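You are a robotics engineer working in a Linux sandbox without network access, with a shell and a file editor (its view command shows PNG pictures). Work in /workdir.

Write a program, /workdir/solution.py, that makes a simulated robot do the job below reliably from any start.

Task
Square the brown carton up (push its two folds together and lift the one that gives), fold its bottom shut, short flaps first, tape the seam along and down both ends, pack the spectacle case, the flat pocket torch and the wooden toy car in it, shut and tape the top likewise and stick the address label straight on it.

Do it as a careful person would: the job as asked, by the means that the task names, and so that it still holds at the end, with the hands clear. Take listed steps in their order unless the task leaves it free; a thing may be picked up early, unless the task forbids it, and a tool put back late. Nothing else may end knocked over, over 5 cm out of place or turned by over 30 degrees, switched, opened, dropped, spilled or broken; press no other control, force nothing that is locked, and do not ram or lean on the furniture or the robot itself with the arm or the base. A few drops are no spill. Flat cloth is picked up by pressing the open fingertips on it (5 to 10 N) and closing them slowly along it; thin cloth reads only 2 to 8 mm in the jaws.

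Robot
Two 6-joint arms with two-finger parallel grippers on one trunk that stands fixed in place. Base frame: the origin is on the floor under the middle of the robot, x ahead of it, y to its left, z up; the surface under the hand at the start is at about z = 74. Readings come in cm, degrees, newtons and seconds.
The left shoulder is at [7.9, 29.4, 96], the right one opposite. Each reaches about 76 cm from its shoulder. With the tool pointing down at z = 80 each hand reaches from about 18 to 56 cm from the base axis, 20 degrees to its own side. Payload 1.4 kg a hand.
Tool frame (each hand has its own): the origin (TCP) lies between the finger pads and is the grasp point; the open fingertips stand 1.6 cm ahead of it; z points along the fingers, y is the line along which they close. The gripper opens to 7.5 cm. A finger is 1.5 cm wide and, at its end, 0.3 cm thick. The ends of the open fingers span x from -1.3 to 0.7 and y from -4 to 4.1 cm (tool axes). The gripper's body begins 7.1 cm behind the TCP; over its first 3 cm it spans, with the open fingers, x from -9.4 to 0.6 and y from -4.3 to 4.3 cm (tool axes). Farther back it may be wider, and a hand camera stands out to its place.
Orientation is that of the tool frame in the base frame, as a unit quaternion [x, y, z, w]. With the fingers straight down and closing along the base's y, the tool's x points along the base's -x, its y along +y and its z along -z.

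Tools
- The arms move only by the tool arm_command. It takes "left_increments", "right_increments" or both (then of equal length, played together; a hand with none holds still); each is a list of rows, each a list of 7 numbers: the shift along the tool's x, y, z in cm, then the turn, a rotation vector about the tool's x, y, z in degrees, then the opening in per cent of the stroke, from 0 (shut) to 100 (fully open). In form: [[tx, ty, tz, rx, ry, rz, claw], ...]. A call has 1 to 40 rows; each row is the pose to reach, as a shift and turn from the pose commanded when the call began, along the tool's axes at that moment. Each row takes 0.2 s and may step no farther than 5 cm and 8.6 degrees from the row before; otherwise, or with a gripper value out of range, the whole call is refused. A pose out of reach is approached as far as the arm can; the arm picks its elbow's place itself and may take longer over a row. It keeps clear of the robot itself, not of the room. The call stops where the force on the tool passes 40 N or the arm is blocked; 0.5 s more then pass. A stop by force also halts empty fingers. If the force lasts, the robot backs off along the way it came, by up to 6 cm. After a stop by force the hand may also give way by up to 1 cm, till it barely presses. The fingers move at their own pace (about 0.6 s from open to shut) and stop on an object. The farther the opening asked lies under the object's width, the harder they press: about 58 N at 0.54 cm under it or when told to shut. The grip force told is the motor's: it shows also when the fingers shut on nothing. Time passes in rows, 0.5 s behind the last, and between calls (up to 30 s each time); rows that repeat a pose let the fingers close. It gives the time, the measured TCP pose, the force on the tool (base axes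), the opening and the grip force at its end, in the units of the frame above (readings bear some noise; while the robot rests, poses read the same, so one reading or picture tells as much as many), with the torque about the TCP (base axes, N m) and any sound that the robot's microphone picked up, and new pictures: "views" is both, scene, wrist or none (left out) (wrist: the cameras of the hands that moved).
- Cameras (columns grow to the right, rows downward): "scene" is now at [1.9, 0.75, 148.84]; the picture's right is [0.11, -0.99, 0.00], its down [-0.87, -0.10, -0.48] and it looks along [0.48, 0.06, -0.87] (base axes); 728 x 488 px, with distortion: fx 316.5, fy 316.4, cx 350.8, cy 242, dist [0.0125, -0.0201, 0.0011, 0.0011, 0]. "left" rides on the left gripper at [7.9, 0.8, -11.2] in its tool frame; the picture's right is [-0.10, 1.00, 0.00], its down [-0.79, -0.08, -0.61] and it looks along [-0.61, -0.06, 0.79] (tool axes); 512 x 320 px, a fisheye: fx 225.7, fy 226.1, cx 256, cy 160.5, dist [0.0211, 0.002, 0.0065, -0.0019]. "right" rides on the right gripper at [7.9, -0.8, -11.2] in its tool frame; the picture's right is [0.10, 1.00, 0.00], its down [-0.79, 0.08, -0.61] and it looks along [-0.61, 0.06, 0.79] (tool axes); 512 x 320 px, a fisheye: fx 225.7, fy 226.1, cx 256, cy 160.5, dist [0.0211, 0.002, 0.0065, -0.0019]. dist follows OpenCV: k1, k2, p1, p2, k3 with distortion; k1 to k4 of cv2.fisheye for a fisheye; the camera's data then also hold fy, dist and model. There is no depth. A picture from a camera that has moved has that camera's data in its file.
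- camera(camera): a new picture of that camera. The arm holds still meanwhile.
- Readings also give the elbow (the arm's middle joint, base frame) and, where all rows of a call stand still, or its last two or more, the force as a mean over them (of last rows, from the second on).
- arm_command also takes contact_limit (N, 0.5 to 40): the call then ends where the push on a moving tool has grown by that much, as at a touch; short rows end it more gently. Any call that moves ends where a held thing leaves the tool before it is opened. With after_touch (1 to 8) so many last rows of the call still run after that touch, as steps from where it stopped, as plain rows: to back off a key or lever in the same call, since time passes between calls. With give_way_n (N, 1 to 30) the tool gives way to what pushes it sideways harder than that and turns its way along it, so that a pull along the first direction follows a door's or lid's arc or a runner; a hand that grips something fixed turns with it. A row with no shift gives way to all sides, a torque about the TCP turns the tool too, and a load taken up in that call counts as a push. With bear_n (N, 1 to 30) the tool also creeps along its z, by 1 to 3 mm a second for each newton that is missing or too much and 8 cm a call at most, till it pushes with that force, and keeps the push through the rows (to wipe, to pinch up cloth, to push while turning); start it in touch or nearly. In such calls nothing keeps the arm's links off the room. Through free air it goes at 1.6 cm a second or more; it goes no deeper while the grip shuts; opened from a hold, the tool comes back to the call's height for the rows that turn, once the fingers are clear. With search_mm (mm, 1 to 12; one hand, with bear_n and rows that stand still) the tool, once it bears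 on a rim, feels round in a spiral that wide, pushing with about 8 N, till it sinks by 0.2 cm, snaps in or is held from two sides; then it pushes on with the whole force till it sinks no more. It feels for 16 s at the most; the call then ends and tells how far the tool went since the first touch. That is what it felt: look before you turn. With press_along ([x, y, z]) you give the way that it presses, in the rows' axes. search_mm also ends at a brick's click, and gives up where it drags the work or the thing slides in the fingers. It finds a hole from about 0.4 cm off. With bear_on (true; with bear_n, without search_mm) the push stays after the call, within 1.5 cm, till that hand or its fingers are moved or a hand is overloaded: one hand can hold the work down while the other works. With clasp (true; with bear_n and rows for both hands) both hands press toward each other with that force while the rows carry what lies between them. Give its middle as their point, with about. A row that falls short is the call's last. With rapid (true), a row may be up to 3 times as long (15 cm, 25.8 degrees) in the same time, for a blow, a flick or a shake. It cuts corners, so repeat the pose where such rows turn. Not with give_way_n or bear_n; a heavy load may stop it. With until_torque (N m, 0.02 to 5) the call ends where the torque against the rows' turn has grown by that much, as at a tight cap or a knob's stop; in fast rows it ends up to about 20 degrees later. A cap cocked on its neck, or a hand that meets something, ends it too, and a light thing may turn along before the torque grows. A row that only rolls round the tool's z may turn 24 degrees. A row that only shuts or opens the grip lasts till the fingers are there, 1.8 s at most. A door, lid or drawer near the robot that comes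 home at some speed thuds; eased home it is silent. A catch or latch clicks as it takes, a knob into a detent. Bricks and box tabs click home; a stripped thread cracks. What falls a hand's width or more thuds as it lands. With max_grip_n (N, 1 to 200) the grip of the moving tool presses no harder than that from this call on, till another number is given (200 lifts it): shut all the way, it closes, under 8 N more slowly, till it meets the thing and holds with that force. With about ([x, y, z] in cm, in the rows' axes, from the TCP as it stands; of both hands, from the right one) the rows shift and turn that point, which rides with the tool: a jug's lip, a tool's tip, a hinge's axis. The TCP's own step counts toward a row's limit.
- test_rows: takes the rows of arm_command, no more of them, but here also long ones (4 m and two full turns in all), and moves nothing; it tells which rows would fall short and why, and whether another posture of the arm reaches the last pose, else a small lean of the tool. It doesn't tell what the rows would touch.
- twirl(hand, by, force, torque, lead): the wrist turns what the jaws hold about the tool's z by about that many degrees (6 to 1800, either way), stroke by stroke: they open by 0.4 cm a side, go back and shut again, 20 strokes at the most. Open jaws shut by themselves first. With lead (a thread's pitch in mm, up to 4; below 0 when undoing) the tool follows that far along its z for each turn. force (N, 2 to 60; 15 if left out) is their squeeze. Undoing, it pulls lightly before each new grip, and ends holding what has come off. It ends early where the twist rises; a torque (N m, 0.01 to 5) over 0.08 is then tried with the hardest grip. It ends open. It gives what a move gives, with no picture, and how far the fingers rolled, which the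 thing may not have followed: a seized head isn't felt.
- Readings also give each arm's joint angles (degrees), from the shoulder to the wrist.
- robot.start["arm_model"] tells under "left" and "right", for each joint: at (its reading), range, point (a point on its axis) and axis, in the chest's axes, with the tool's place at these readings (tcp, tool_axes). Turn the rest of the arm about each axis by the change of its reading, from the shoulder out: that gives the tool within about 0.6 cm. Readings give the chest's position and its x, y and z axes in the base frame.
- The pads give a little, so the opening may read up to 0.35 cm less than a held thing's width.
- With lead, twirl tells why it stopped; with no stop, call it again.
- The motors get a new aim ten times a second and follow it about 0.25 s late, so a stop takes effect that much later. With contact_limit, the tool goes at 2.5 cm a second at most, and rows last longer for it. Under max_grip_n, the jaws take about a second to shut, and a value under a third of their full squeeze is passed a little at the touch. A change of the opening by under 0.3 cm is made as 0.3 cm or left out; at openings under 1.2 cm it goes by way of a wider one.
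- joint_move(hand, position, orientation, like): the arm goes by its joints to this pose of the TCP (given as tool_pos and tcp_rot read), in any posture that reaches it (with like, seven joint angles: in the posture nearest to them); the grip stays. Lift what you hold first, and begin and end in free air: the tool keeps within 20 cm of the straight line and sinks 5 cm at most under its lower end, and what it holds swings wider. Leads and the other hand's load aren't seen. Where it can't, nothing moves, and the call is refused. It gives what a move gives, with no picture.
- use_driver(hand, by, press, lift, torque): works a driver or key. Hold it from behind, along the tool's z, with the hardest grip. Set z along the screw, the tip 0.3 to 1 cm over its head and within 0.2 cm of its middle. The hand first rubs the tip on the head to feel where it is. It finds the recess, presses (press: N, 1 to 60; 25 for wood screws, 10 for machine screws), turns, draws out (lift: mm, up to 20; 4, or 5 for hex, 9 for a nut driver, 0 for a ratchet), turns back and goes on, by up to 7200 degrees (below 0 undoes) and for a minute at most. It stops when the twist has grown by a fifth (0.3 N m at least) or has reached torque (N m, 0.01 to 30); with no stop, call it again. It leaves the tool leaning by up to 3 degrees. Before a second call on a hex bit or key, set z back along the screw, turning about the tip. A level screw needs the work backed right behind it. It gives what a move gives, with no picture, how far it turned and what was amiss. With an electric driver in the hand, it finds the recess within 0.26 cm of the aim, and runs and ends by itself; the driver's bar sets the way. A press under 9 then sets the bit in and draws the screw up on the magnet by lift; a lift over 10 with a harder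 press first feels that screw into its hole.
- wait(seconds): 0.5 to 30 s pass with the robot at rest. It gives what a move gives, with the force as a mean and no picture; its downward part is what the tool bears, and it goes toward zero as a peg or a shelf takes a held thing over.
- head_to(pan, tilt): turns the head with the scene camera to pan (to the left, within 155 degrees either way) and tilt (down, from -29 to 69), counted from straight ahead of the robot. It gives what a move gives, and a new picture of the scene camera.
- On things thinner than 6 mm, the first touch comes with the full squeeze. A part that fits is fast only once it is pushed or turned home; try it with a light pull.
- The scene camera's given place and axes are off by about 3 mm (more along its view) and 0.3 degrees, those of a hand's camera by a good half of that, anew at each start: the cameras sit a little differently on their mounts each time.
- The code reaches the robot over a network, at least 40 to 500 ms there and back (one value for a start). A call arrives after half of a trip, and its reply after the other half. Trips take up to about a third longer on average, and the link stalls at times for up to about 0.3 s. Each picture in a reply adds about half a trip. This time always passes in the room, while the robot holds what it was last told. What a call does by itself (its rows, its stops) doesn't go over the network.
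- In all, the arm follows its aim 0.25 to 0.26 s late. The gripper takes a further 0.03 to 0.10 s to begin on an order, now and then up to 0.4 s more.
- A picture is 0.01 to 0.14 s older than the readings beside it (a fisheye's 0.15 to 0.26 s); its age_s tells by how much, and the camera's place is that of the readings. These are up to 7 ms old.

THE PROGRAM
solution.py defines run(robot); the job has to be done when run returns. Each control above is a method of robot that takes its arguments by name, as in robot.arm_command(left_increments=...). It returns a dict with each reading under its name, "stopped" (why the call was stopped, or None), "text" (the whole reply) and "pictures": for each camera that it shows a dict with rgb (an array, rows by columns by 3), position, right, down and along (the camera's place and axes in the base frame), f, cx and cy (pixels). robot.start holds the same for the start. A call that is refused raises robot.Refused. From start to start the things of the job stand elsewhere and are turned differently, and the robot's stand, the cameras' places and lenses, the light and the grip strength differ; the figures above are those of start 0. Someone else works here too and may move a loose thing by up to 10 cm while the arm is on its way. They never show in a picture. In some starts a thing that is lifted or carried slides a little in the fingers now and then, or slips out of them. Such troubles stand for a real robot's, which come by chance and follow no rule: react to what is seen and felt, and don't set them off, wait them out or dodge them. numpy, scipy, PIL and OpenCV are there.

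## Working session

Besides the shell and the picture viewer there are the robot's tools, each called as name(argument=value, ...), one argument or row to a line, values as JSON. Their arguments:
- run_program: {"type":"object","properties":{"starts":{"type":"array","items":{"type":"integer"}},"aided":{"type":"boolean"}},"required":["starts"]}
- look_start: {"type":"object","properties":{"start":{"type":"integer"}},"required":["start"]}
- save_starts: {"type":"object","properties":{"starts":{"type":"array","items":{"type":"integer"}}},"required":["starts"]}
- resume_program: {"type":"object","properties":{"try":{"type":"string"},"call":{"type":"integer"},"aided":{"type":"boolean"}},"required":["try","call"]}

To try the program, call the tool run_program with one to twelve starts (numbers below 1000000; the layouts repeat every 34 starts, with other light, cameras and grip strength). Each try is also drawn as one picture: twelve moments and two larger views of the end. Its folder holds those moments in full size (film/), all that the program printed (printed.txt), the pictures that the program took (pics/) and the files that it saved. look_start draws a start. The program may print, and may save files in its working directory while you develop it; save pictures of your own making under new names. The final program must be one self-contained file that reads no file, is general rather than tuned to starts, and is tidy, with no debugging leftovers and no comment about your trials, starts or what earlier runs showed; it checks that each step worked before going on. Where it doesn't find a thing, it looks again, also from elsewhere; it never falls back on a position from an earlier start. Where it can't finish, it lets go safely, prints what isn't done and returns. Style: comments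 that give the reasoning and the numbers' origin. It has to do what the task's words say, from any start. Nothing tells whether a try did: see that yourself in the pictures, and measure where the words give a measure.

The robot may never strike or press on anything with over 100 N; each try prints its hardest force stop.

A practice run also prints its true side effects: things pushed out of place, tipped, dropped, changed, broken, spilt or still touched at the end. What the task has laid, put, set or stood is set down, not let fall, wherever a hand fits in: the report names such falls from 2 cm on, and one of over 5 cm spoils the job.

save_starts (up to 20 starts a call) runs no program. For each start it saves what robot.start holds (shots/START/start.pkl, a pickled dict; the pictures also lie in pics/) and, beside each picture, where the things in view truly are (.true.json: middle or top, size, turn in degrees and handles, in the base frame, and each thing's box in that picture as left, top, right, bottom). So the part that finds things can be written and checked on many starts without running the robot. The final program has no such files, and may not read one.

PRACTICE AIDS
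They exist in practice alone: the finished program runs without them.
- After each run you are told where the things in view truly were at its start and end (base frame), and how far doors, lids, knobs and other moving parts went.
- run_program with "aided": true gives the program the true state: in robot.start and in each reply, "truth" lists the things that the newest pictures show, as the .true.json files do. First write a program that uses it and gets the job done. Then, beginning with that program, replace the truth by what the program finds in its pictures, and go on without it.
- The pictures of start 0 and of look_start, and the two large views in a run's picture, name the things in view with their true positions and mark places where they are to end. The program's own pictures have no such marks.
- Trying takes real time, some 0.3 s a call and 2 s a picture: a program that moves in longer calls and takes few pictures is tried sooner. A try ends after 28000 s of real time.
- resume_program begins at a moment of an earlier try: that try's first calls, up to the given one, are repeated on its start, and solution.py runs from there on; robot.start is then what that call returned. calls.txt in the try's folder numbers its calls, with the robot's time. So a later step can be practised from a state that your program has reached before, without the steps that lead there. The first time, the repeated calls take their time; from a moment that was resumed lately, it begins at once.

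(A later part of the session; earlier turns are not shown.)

View /tmp/m.png

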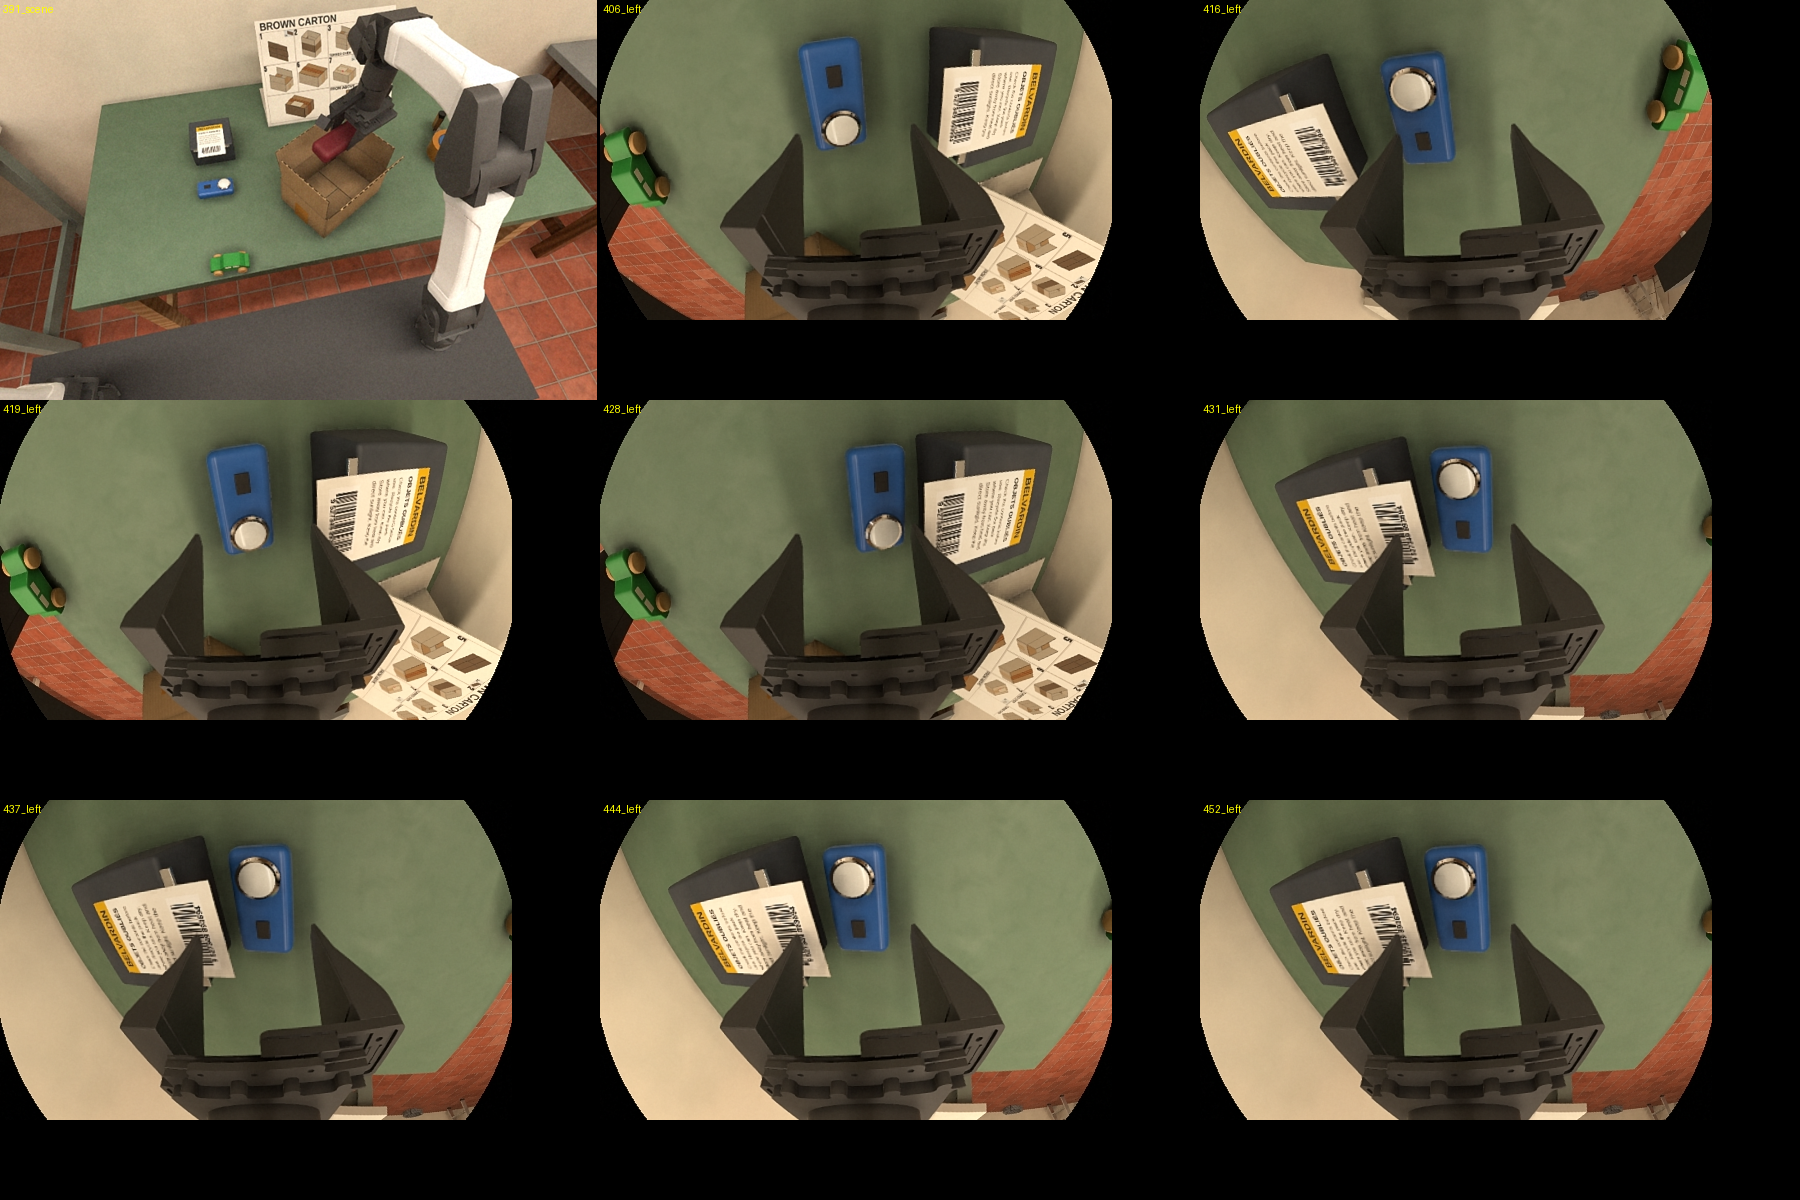

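```bash
cd /workdir && cat src/arms.py src/steps1.py
```

```text
# ---------------------------------------------------------------- moving
class Failed(Exception):
    """A step did not work and the job cannot go on."""


class Stopped(Failed):
    """A move ended early, for the hand met something."""


class Slipped(Stopped):
    """A move ended early, for the hand lost what it held."""


class Missed(Failed):
    """A thing was not where the hand went for it."""


def differ(A, B, shift, turn):
    """Whether two poses are more than so many centimetres or degrees apart."""
    return max(np.divide(gap(A, B), (shift, turn))) > 1


def other(hand):
    return HANDS[hand == "left"]


def tip_at(p, R):
    """The tool pose that has the finger ends at p."""
    return pose(p - R @ TIP, R)


def pointing(p, pitch, azimuth, roll=0):
    """Finger ends at p, pointing down by pitch. With no roll the jaws are level and the camera is below."""
    z = heading(azimuth) * cos(pitch) - Z * sin(pitch)
    return tip_at(p, frame(z, y=heading(azimuth + 90)) @ rot(Z, roll))


def drawn_back(T, by):
    return T @ pose([0, 0, -by])


def outward(hand, T):
    """The level way from an arm's shoulder to a pose."""
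    return unit((T[:3, 3] - BASE[hand]) * vec(1, 1, 0))


def steps(A, B, step, turn):
    d, a = gap(A, B)
    return max(1, int(np.ceil(max(d / step, a / turn) - 1e-6)))


Plan = namedtuple("Plan", "score choice way")


def strictly(free):
    """A lack of room counts fourfold where the robot itself would stop short."""
    return min(free, 4 * free)


def feasible(plan, what, least=-3.0):
    """The balls round the hand are generous, so a plan may cut into them a little."""
    if plan.score < least:
        raise Failed("found no way to " + what)
    return plan


class Arms:
    """Turns poses in the base frame into rows, and keeps track of what was commanded."""

    def __init__(self, robot):
        self.robot, self.heard = robot, []
        self.note(robot.start)
        self.aim = {h: self.at(h) for h in HANDS}
        self.opening = {h: self.width(h) for h in HANDS}
        self.load = {h: np.zeros((0, 4)) for h in HANDS}  # balls round a held thing, in the tool frame
        self.blocks, self.walls = {}, []  # what stands in the room, by name, and the carton's own walls and flaps
        self.missed = []  # poses in which the jaws have just failed to get hold
        self.random = np.random.default_rng(0)

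    def note(self, reply):
        if "left_tool_pos" in reply:
            self.now = reply
        self.heard += reply.get("text", "").partition("heard:")[2].split("\n")[0].replace(",", " ").split()
        return reply

    def call(self, name, **args):
        try:
            return self.note(getattr(self.robot, name)(**args))
        except self.robot.Refused as refusal:
            raise Failed("the robot refused a call: %s" % refusal) from refusal

    def at(self, hand):
        return pose(self.now[hand + "_tool_pos"], Rot.from_quat(self.now[hand + "_tcp_rot"]).as_matrix())

    def tip(self, hand):
        return apply(self.at(hand), TIP)

    def width(self, hand):
        return self.now[hand + "_grip_width"]

    def force(self, hand):
        return vec(*self.now[hand + "_ft_force"])

    def play(self, paths, **options):
        """One row for each pose."""
        count = max(map(len, paths.values()))
        paths = {h: p + p[-1:] * (count - len(p)) for h, p in paths.items()}
        for i in range(0, count, 40):
            for h, path in paths.items():
                moves = [inv(self.aim[h]) @ T for T in path[i:i + 40]]
                claw = float(np.clip(self.opening[h] / 0.075, 0, 100))
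                options[h + "_increments"] = [[*M[:3, 3].tolist(), *rotvec(M[:3, :3]).tolist(), claw] for M in moves]
            reply = self.call("arm_command", **options)
            for h, path in paths.items():
                self.aim[h] = self.at(h) if h + " hand out of reach" in reply["text"] else path[i:i + 40][-1]
            if reply["stopped"]:
                # A stop takes the command back to the reading, also for a hand that did not move.
                self.aim = {h: self.at(h) for h in HANDS}
            slipped = "left the tool" in str(reply["stopped"])
            if slipped and all(self.opening[h] > 2 for h in paths):
                # Jaws that are not shut have only brushed something.
                row = i + int(re.search(r"row (\d+)", reply["stopped"])[1]) - 1
                return self.glide(**{h: path[row:] for h, path in paths.items()})
            if reply["stopped"]:
                raise (Slipped if slipped else Stopped)("a move was %s" % reply["stopped"])

    def glide(self, left=(), right=(), step=2.5, turn=7, hold=0, **options):
        """Straight moves through the given poses, both hands in step."""
        ways = {h: list(w) for h, w in zip(HANDS, (left, right)) if len(w)}
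        paths, last = {h: [] for h in ways}, dict(self.aim)
        for i in range(max(map(len, ways.values()))):
            goals = {h: w[min(i, len(w) - 1)] for h, w in ways.items()}
            n = max(steps(last[h], T, step, turn) for h, T in goals.items())
            for h, T in goals.items():
                paths[h] += [blend(last[h], T, (k + 1) / n) for k in range(n)]
            last = goals
        self.play({h: p + p[-1:] * hold for h, p in paths.items()}, **options)

    def move(self, hand, *way, **options):
        self.glide(**{hand: way}, **options)

    def jaws(self, hand, opening, **options):
        """A thing that turns between closing jaws may be reported as lost. Their width tells whether it is."""
        self.opening[hand] = opening
        with contextlib.suppress(Slipped):
            return self.play({hand: [self.aim[hand]] * 3}, **options)
        self.play({hand: [self.aim[hand]] * 3})

    def ahead(self, hand, T):
        """The command that brings the hand to T if it lags as it does now."""
        return T @ inv(self.at(hand)) @ self.aim[hand]

    def settle(self, goals, within=0.25, axes=(1, 1, 1), turn=False):
        """Makes up for the soft joints' lag till the readings are at the goals. Gives the lag by hand."""
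        if turn:
            self.glide(**{h: [self.ahead(h, T)] for h, T in goals.items()})
        for _ in range(2):
            errors = {h: (T[:3, 3] - self.at(h)[:3, 3]) * axes for h, T in goals.items()}
            if max(np.linalg.norm(e) for e in errors.values()) < within:
                break
            self.glide(**{h: [shifted(self.aim[h], np.clip(e, -1.5, 1.5))] for h, e in errors.items()})
        return {h: self.aim[h][:3, 3] - T[:3, 3] for h, T in goals.items()}

    def feel(self, hands, way, force=5.0, step=0.3, farthest=3.0):
        """Edges the hands on till each meets something. Gives where their finger ends then read.

        The hands must have come that way already, so that the joints' friction is in the first reading. Steps are
        short since an upright hand is as stiff as 30 N a centimetre.
        """
        before = {h: self.force(h) @ way for h in hands}
        going = list(hands)
        for _ in range(int(farthest / step)):
            self.glide(**{h: [shifted(self.aim[h], step * way)] for h in going})
            going = [h for h in going if before[h] - self.force(h) @ way < force]
            if not going:
                break
        return {h: self.tip(h) for h in hands}

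    def press(self, hand, T, force):
        """Pushes with the finger ends at T, and puts the push right by its reading. Along the fingers the hand is so stiff
        that an error of a few millimetres would drive them into the card."""
        goal, free, push = self.ahead(hand, T), self.force(hand), 0.6 * force
        # The command for a push lies centimetres to the side, so the hand has to touch first.
        self.move(hand, goal, step=1)
        for _ in range(3):
            self.move(hand, loaded(hand, goal, (push, apply(T, TIP))), step=1, hold=2)
            if (self.tip(hand) - apply(T, TIP)) @ unit(force) > 1.5:
                raise Stopped("there is nothing to press on")
            push = push + 0.8 * (force + self.force(hand) - free)

    def body(self, hand):
        """Balls round an arm where it is now."""
        return self.shape(hand, solve(hand, self.at(hand))[0])

    def shape(self, hand, q, opening=None):
        """Balls round an arm and what it holds."""
        b = balls(hand, q, self.opening[hand] if opening is None else opening)
        load = self.load[hand]
        if len(load):
            b = np.vstack([np.column_stack([apply(chain(hand, q)[0], load[:, :3]), load[:, 3]]), b])
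        return b

    def shapes(self, hand, way, opening=None):
        return [self.shape(hand, solve(hand, T)[0], w) for T, w in zip(way, np.broadcast_to(opening, len(way)))]

    def clearances(self, hand, q, mate):
        """The room between an arm and each thing that it could run into."""
        b = self.shape(hand, q)
        return vec(*[room(b, blocks) for blocks in (*self.blocks.values(), self.walls)],
                   (b[:, 2] - b[:, 3]).min() - TABLE, own_room(hand, b), between(b, mate))

    def route(self, hand, goal, keep=3.0):
        """Joint angles along a free way to a pose: straight if possible, else by two random trees."""
        mate = self.body(other(hand))
        ends = [np.clip(solve(hand, T)[0], Q_LO + 0.5, Q_HI - 0.5) for T in (self.aim[hand], goal)]
        tight = [self.clearances(hand, q, mate) for q in ends]
        places = [chain(hand, q)[0][:3, 3] for q in ends]

        def free(q):
            # Less room has to do close to an end that has less itself.
            p = chain(hand, q)[0][:3, 3]
            need = np.minimum(*[c - 1 / keep + 0.09 * keep * np.linalg.norm(p - e) for c, e in zip(tight, places)])
            return all(self.clearances(hand, q, mate) > np.minimum(keep, need))

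        def joined(a, b):
            n = int(np.abs((b - a) * vec(1, 1, 0.8, 0.5, 0.5, 0.4)).max() / 2) + 1
            return all(free(a + (b - a) * k / n) for k in sorted(range(1, n + 1), key=lambda k: -(k & -k)))

        if joined(*ends):
            return ends
        trees = [[(q, None)] for q in ends]
        for tree, T in zip(trees, (self.aim[hand], goal)):
            # From a tight spot, the way out is mostly upward or backward.
            for q, margin in (solve(hand, shifted(drawn_back(T, back), up * Z)) for back in (0, 6) for up in (5, 14)):
                if margin > 0 and joined(tree[0][0], q):
                    tree.append((q, tree[0]))
        lo = np.maximum(np.minimum(*ends) - 50, vec(-100, -60, -70, -80, -75, -112))
        hi = np.minimum(np.maximum(*ends) + 50, vec(100, 80, 80, 84, 75, 112))
        for k in range(int(1200 / keep)):
            mine, theirs = trees[k % 2], trees[1 - k % 2]
            target = theirs[k // 2][0] if k < 2 * len(theirs) and k < 10 else self.random.uniform(lo, hi)
            near = min(mine, key=lambda node: np.linalg.norm(node[0] - target))
            q = near[0] + (target - near[0]) * min(1, 35 / np.linalg.norm(target - near[0]))
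            if not joined(near[0], q):
                continue
            mine.append((q, near))
            meet = min(theirs, key=lambda node: np.linalg.norm(node[0] - q))
            if joined(q, meet[0]):
                halves = [[], []]
                for half, node in zip(halves, (mine[-1], meet) if k % 2 == 0 else (meet, mine[-1])):
                    while node:
                        half.append(node[0])
                        node = node[1]
                way = halves[0][::-1] + halves[1]
                for _ in range(40):
                    i, j = sorted(self.random.choice(len(way) - 1, 2))
                    a, b = (way[n] + (way[n + 1] - way[n]) * self.random.uniform() for n in (i, j))
                    if i < j and joined(a, b):
                        way[i + 1:j + 1] = [a, b]
                return way
        if keep > 1:
            return self.route(hand, goal, keep / 2)
        raise Failed("found no free way for the %s arm" % hand)

    def travel(self, hand, goal, pace=1.0):
        """A move through free air, round whatever is known to stand there."""
        for _ in range(3):
            rows = self.rows_to(hand, goal, pace)
            self.play({hand: rows})
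            # No friction or load drags a hand this far. If nothing holds it back, the robot has cut an earlier move short,
            # and its aim is not the one noted here.
            shift, turn, force = (4.5, 13, 12) if len(self.load[hand]) else (1.1, 5, 7)
            if not differ(self.at(hand), goal, shift, turn):
                return
            if np.linalg.norm(self.force(hand)) > force:
                self.move(hand, *rows[:-6:-1])
                raise Stopped("the %s hand has met something on its way" % hand)
            self.aim[hand] = self.at(hand)
        # At a joint's limit the hand stays a little short.
        if differ(self.at(hand), goal, 2 * shift, 2 * turn):
            raise Failed("the %s arm does not get through" % hand)

    def rows_to(self, hand, goal, pace):
        """At full pace a row is 4 cm or 8 degrees. The arm then trails by 5 cm and cuts corners, so it slows down where it
        has less room than that."""
        way, mate = self.route(hand, goal), self.body(other(hand))
        angles = np.vstack([np.linspace(a, b, int(np.abs(b - a).max() * 1.5) + 2)[1:] for a, b in zip(way, way[1:])])
        fine = [chain(hand, q)[0] for q in angles[:-1]] + [goal]
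        paces = np.repeat([np.clip(self.clearances(hand, q, mate).min() / 5, 0.45, pace) for q in angles[::5]], 5)
        rows, last = [], self.aim[hand]
        for T, after, limits in zip(fine, fine[1:] + [None], np.outer(paces, (4, 8))):
            if after is None or steps(last, after, *limits) > 1:
                n = steps(last, T, *limits)
                rows += [blend(last, T, (k + 1) / n) for k in range(n)]
                last = T
        return rows

    def rate(self, hand, way, opening=None, skip=(), work=None, mates=None, floor=-99.0):
        """The least room along a way, in cm; 5 degrees to a joint's limit count as 1 cm.

        For each pose, opening may give the jaws' width, work the blocks that the finger ends work on,
        and mates the other arm's balls.
        """
        blocks = [k for name, ks in self.blocks.items() if name not in skip for k in ks]
        solved, held = [], len(self.load[hand])
        worst = 99.0 if all(differ(T, bad, 1.5, 10) for T in way for bad in self.missed) else -0.5
        for T in way:
            q, margin = solve(hand, T)
            worst = min(worst, strictly(margin / 5))
            if worst <= floor:
                return worst
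            solved.append(q)
        for i, (q, width) in enumerate(zip(solved, np.broadcast_to(opening, len(way)))):
            b = self.shape(hand, q, width)
            # The finger ends are meant to touch; what lies behind them may come close, if it must.
            rest = np.delete(b[held:], FINGER_ENDS, 0)
            near = min(room(rest, work[i] if work else ()), (rest[:, 2] - rest[:, 3]).min() - TABLE)
            worst = min(worst, room(b, blocks), strictly(own_room(hand, b)), 2.5 * near)
            if mates:
                worst = min(worst, strictly(between(b, mates[i])))
            if worst <= floor:
                break
        return worst

    def choose(self, hand, make, choices, cost=None, enough=3.0, **rating):
        """Of the ways that make() gives for the choices (if any), the one with the most room, less its cost."""
        best = Plan(-99.0, None, None)
        priced = [(cost(*choice) if cost else 0, choice) for choice in itertools.product(*choices)]
        for price, choice in sorted(priced, key=lambda entry: entry[0]):
            way = make(*choice) if enough - price > best.score else None
            if way:
                score = min(enough, self.rate(hand, way, floor=best.score + price, **rating)) - price
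                if score > best.score:
                    best = Plan(score, choice, way)
        return best

    def choose_both(self, make, choices, **options):
        """Ways that the two hands can go at the same time; choices and ways are given by hand."""
        alone = {h: self.choose(h, partial(make, h), choices, **options) for h in HANDS}
        best = Plan(-99.0, None, None)
        if min(plan.score for plan in alone.values()) <= best.score:
            return best
        for first in HANDS:
            score, choice, way = alone[first]
            second = other(first)
            mates = self.shapes(first, way, options.get("opening"))
            mate = self.choose(second, partial(make, second), choices, mates=mates, **options)
            if min(score, mate.score) > best.score:
                best = Plan(min(score, mate.score), {first: choice, second: mate.choice}, {first: way, second: mate.way})
            if best.score >= min(plan.score for plan in alone.values()):
                break
        return best


# ---------------------------------------------------------------- keeping track
# Both arms turned out to the sides, and head poses (pan, tilt). From the first, the whole table shows.
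PARKED = {hand: chain(hand, vec(yaw, -5, 5, 80, 0, 0))[0] for hand, yaw in zip(HANDS, (82, -82))}
HEAD_POSES = [(-12, 58), (20, 55), (-40, 55), (-12, 40)]
OPEN = 7.5
LOOSE = [*GOODS, "tape gun"]


class Job(Arms):
    """The arms, and what is known about the things on the table."""

    def __init__(self, robot):
        super().__init__(robot)
        self.places, self.colours, self.head = {}, {}, None
        self.held, self.packed = {}, set()  # by hand: a loose thing, the grip on it and where it was taken
        self.outline = self.carton = self.bench = self.gun_home = None
        self.label_grip, self.label_laid = None, False
        self.reserved = np.zeros((0, 4))  # balls round what the coming moves will sweep over

    def put(self, name, T):
        self.places[name], self.blocks[name] = T, KINDS[name].blocks(T)
        if name == "carton":
            self.walls = []

    def remove(self, name):
        self.places.pop(name, None)
        self.blocks.pop(name, None)

    def put_carton(self, carton):
        self.remove("carton")
        self.carton, self.blocks["carton"], self.walls = carton, carton.hull(), carton.blocks()

    def reserve(self, spheres=np.zeros((0, 4))):
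        self.reserved = spheres[spheres[:, 2] - spheres[:, 3] < TABLE + 8]

    def others(self, *names):
        return [block for name, blocks in self.blocks.items() if name not in names for block in blocks]

    def inside_edge(self, points):
        """How far the points all are within the table's edge."""
        return min(cv2.pointPolygonTest(self.outline, (float(p[0]), float(p[1])), True) for p in points)

    def pinching(self, hand):
        return CARD / 3 < self.width(hand) < 1

    def back_off(self, hand):
        """Draws a hand back along its fingers till it is clear of the carton, and away from the arm's limits."""
        for _ in range(4):
            T = self.at(hand)
            out = outward(hand, T)
            goals = [shifted(turned(drawn_back(T, 5.5), cross(Z, out), tilt, apply(T, -4 * Z)), up * Z - inward * out)
                     for tilt in (0, 12, -12) for inward in (0, 1.5, 3) for up in (1.5, 0)]
            with contextlib.suppress(Stopped):
                self.move(hand, T, max(goals, key=lambda goal: min(5, solve(hand, goal)[1])), step=1.2)
            if room(self.body(hand), self.blocks.get("carton", ())) > 0:
                return

    def park(self, *hands):
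        for hand in hands:
            if differ(self.aim[hand], self.at(hand), 2, 8):
                # The hand still bears on something.
                self.move(hand, shifted(self.at(hand), 5 * Z))
            if gap(self.aim[hand], PARKED[hand])[0] > 1:
                self.travel(hand, PARKED[hand])

    def look(self, camera="scene", head=HEAD_POSES[0]):
        if camera == "scene" and head != self.head:
            reply, self.head = self.call("head_to", pan=head[0], tilt=head[1]), head
        else:
            reply = self.call("camera", camera=camera)
        pic = reply["pictures"][camera]
        colour = table_colour(pic["rgb"])
        if colour is not None:
            self.colours[camera] = colour
        if not self.colours:
            raise Failed("cannot see the table")
        colour = self.colours.get(camera, next(iter(self.colours.values())))
        return Sight(pic, colour, self.at(camera)[:3, 3] if camera in HANDS else None)

    def find(self, name, sight):
        """Looks for a thing where no other one is known to be. Tells whether it showed."""
        known = self.places.get(name)
        if sight.fisheye:
            allowed = sight.draw([prism(known, circle(0, 0, 32), 0, 0)]) > 0
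        else:
            allowed = grown(sight.draw([prism(pose(TABLE * Z), self.outline[:, 0], 0, 0)]), 3)
        solids = [solid for n, T in self.places.items() if n != name for solid in KINDS[n].solids(T)]
        if name == "tape gun" and self.walls:
            solids += self.carton.panels()
        if solids:
            allowed &= ~grown(sight.draw(solids), 3)
        told = [on_back(known)] if name == "tape gun" and sight.fisheye else []
        T = KINDS[name].find(sight, allowed, *told)
        if T is not None and on_back(T) and self.gun_home is None:
            # The gun has not been lifted yet, so that is the blue torch beside something pale.
            return False
        if T is not None:
            # The goods are the same from either end: keep the end that was meant.
            turn = 180 if name in GOODS and known is not None and T[:3, 0] @ known[:3, 0] < 0 else 0
            self.put(name, T @ pose(0 * Z, rot(Z, turn)))
        return T is not None

    def gone(self, name, sight):
        """Whether the table shows where a thing lay."""
        outline = sight.draw(KINDS[name].solids(self.places[name])) > 0
        return (outline & sight.mask("table")).sum() > 0.4 * outline.sum()

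    def review(self, sight):
        """Finds again the things that have been moved. True if none has."""
        moved = [name for name in LOOSE if name in self.places and self.gone(name, sight)]
        for name in moved:
            self.find(name, sight)
        return not moved

    def search(self, *names):
        """Looks for things with the head, from pose to pose and with the free arms out of the way.

        What is hidden where it was last seen is taken to be there still; a hand looks for itself before it takes it.
        """
        self.park(*[hand for hand in HANDS if hand not in self.held])
        for head in HEAD_POSES:
            sight = self.look(head=head)
            if self.outline is None:
                self.outline = sight.table()
            names = [name for name in names if not self.find(name, sight)]
            if not names:
                return
        sight = self.look()
        names = [name for name in names if name not in LOOSE or name not in self.places or self.gone(name, sight)]
        if names:
            raise Failed("cannot find the " + ", ".join(names))

    def printed(self, sight):
        """The leaflet's pixels. Its drawings have the card's colour."""
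        return grown(sight.draw(KINDS["leaflet"].solids(self.places["leaflet"])), 2)

    def fit_carton(self, sight, guess, around, shear=0, tilt=0):
        """Fits the carton's place on the table, and its shear and its tilt about the seam within so many degrees.
        None if it doesn't fit."""
        def model(*values):
            x, y, yaw, more, tipped = np.eye(5)[:, free] @ values
            carton = guess.but(T=turned(guess.T, guess.seam, tipped, guess.middle), shear=guess.shear + more)
            return carton.moved(vec(x, y, 0), yaw).resting()

        hidden = sight.behind(np.vstack([self.body(hand) for hand in HANDS]), 0.7) & ~sight.mask("table")
        # The goods and the label show amid the card.
        card = sight.mask("card", "tape")
        hidden |= sight.mask("red", "blue", "lime") | binary_fill_holes(card)
        if self.label_grip or self.label_laid:
            hidden |= grown(sight.mask("grey") & (sight.light > 0.1), 2) & ~sight.mask("table")
        score = np.where(card, ~self.printed(sight), -1.0 * ~hidden)
        free = np.flatnonzero([1, 1, 1, shear, tilt])
        shifts = np.linspace(-around, around, 2 * int(around / 2.5) + 1)
        starts = itertools.product(shifts, shifts, [0], np.unique(np.linspace(-shear, shear, 5)), np.unique([-tilt, 0]))
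        found, share, against = sight.fit(score, lambda *p: model(*p).panels(), np.array(list(starts))[:, free],
                                          vec(2, 2, 8, 10, 5)[free])
        drawn = sight.draw(model(*found).panels())
        known = [solid for name, T in self.places.items() for solid in KINDS[name].solids(T)]
        beside = (sight.mask("card") & grown(drawn, 20) & ~grown(drawn | sight.draw(known), 2)).sum() / drawn.sum()
        bare = sight.mask("table")[drawn > 0].mean()
        if TRACE > 1: print("      fit %.2f %.2f %.3f %.3f" % (share, against, beside, bare))
        # Deep shade inside is not of the card's colour either, so a snug outline will also do.
        fits = against < 0.08 and beside < 0.06 or against < 0.25 and beside + bare < 0.06
        return model(*found) if share > 0.25 and fits else None

    def see_carton(self, guess, shear=0, tilt=0):
        """Looks for the carton near the guess and then up to 10 cm from it, each time from three head poses."""
        if guess.axis[2] > 0.9 and not any(map(self.pinching, HANDS)):
            guess = guess.but(T=pose(guess.middle, frame(Z, x=guess.seam)))
        for around, head in itertools.product((1.5, 10), HEAD_POSES[:3]):
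            sight = self.look(head=head)
            self.review(sight)
            carton = self.fit_carton(sight, guess, around, shear, tilt)
            if carton:
                self.put_carton(carton)
                return carton
        return None


def footing(job, place, overhang):
    """How well the carton stands there: away from the feeder and the leaflet, and not farther over the table's edge."""
    body = Block(place @ pose(10 * Z), (LENGTH + 0.7, WIDTH + 0.7, 20))
    free = room(body.balls(), job.blocks["label"] + job.blocks["leaflet"])
    return min(free, 6) + 2 * min(job.inside_edge(corners(body)) + overhang, 0)


def choose_bench(job):
    """Where the carton is to stand for folding and packing.

    By the joints' ranges, both hands can pinch its flaps if its seam heads -57 degrees through (46, -23). Nearer to the
    robot, the seam has to be farther right and more across, or the left hand would meet the robot's stand.
    """
    def place(nearer, aside, turn):
        return lying(46 - nearer, -23 - 0.13 * nearer * abs(nearer) + aside, -57 - 0.8 * nearer - 0.17 * nearer ** 2 + turn)

    def worth(nearer, aside, turn):
        return footing(job, place(nearer, aside, turn), -1) - 0.25 * abs(nearer) - 0.3 * abs(aside) - 0.2 * abs(turn)

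    return place(*max(itertools.product(range(-3, 7), (-4, -2, 0, 2, 4), (-5, 0, 5)), key=lambda choice: worth(*choice)))


def taping_place(job):
    """Around (42.5, -19.5) and with a heading of -48 degrees, the gun reaches both ends and the arms pass each other."""
    return max((lying(42.5 + x, -19.5 + y, -48) for x in (-2, 0, 1.5, 3) for y in (-3, 0, 2)),
               key=lambda T: footing(job, T, 2) - 0.5 * math.dist(T[:2, 3], (42.5, -19.5)))


def bench_room(job):
    """The part of the table that the carton takes up at the bench, with room for shearing it and for the tape gun."""
    return Block(job.bench @ pose(-1.5 * X), (41, 23, 40))
```

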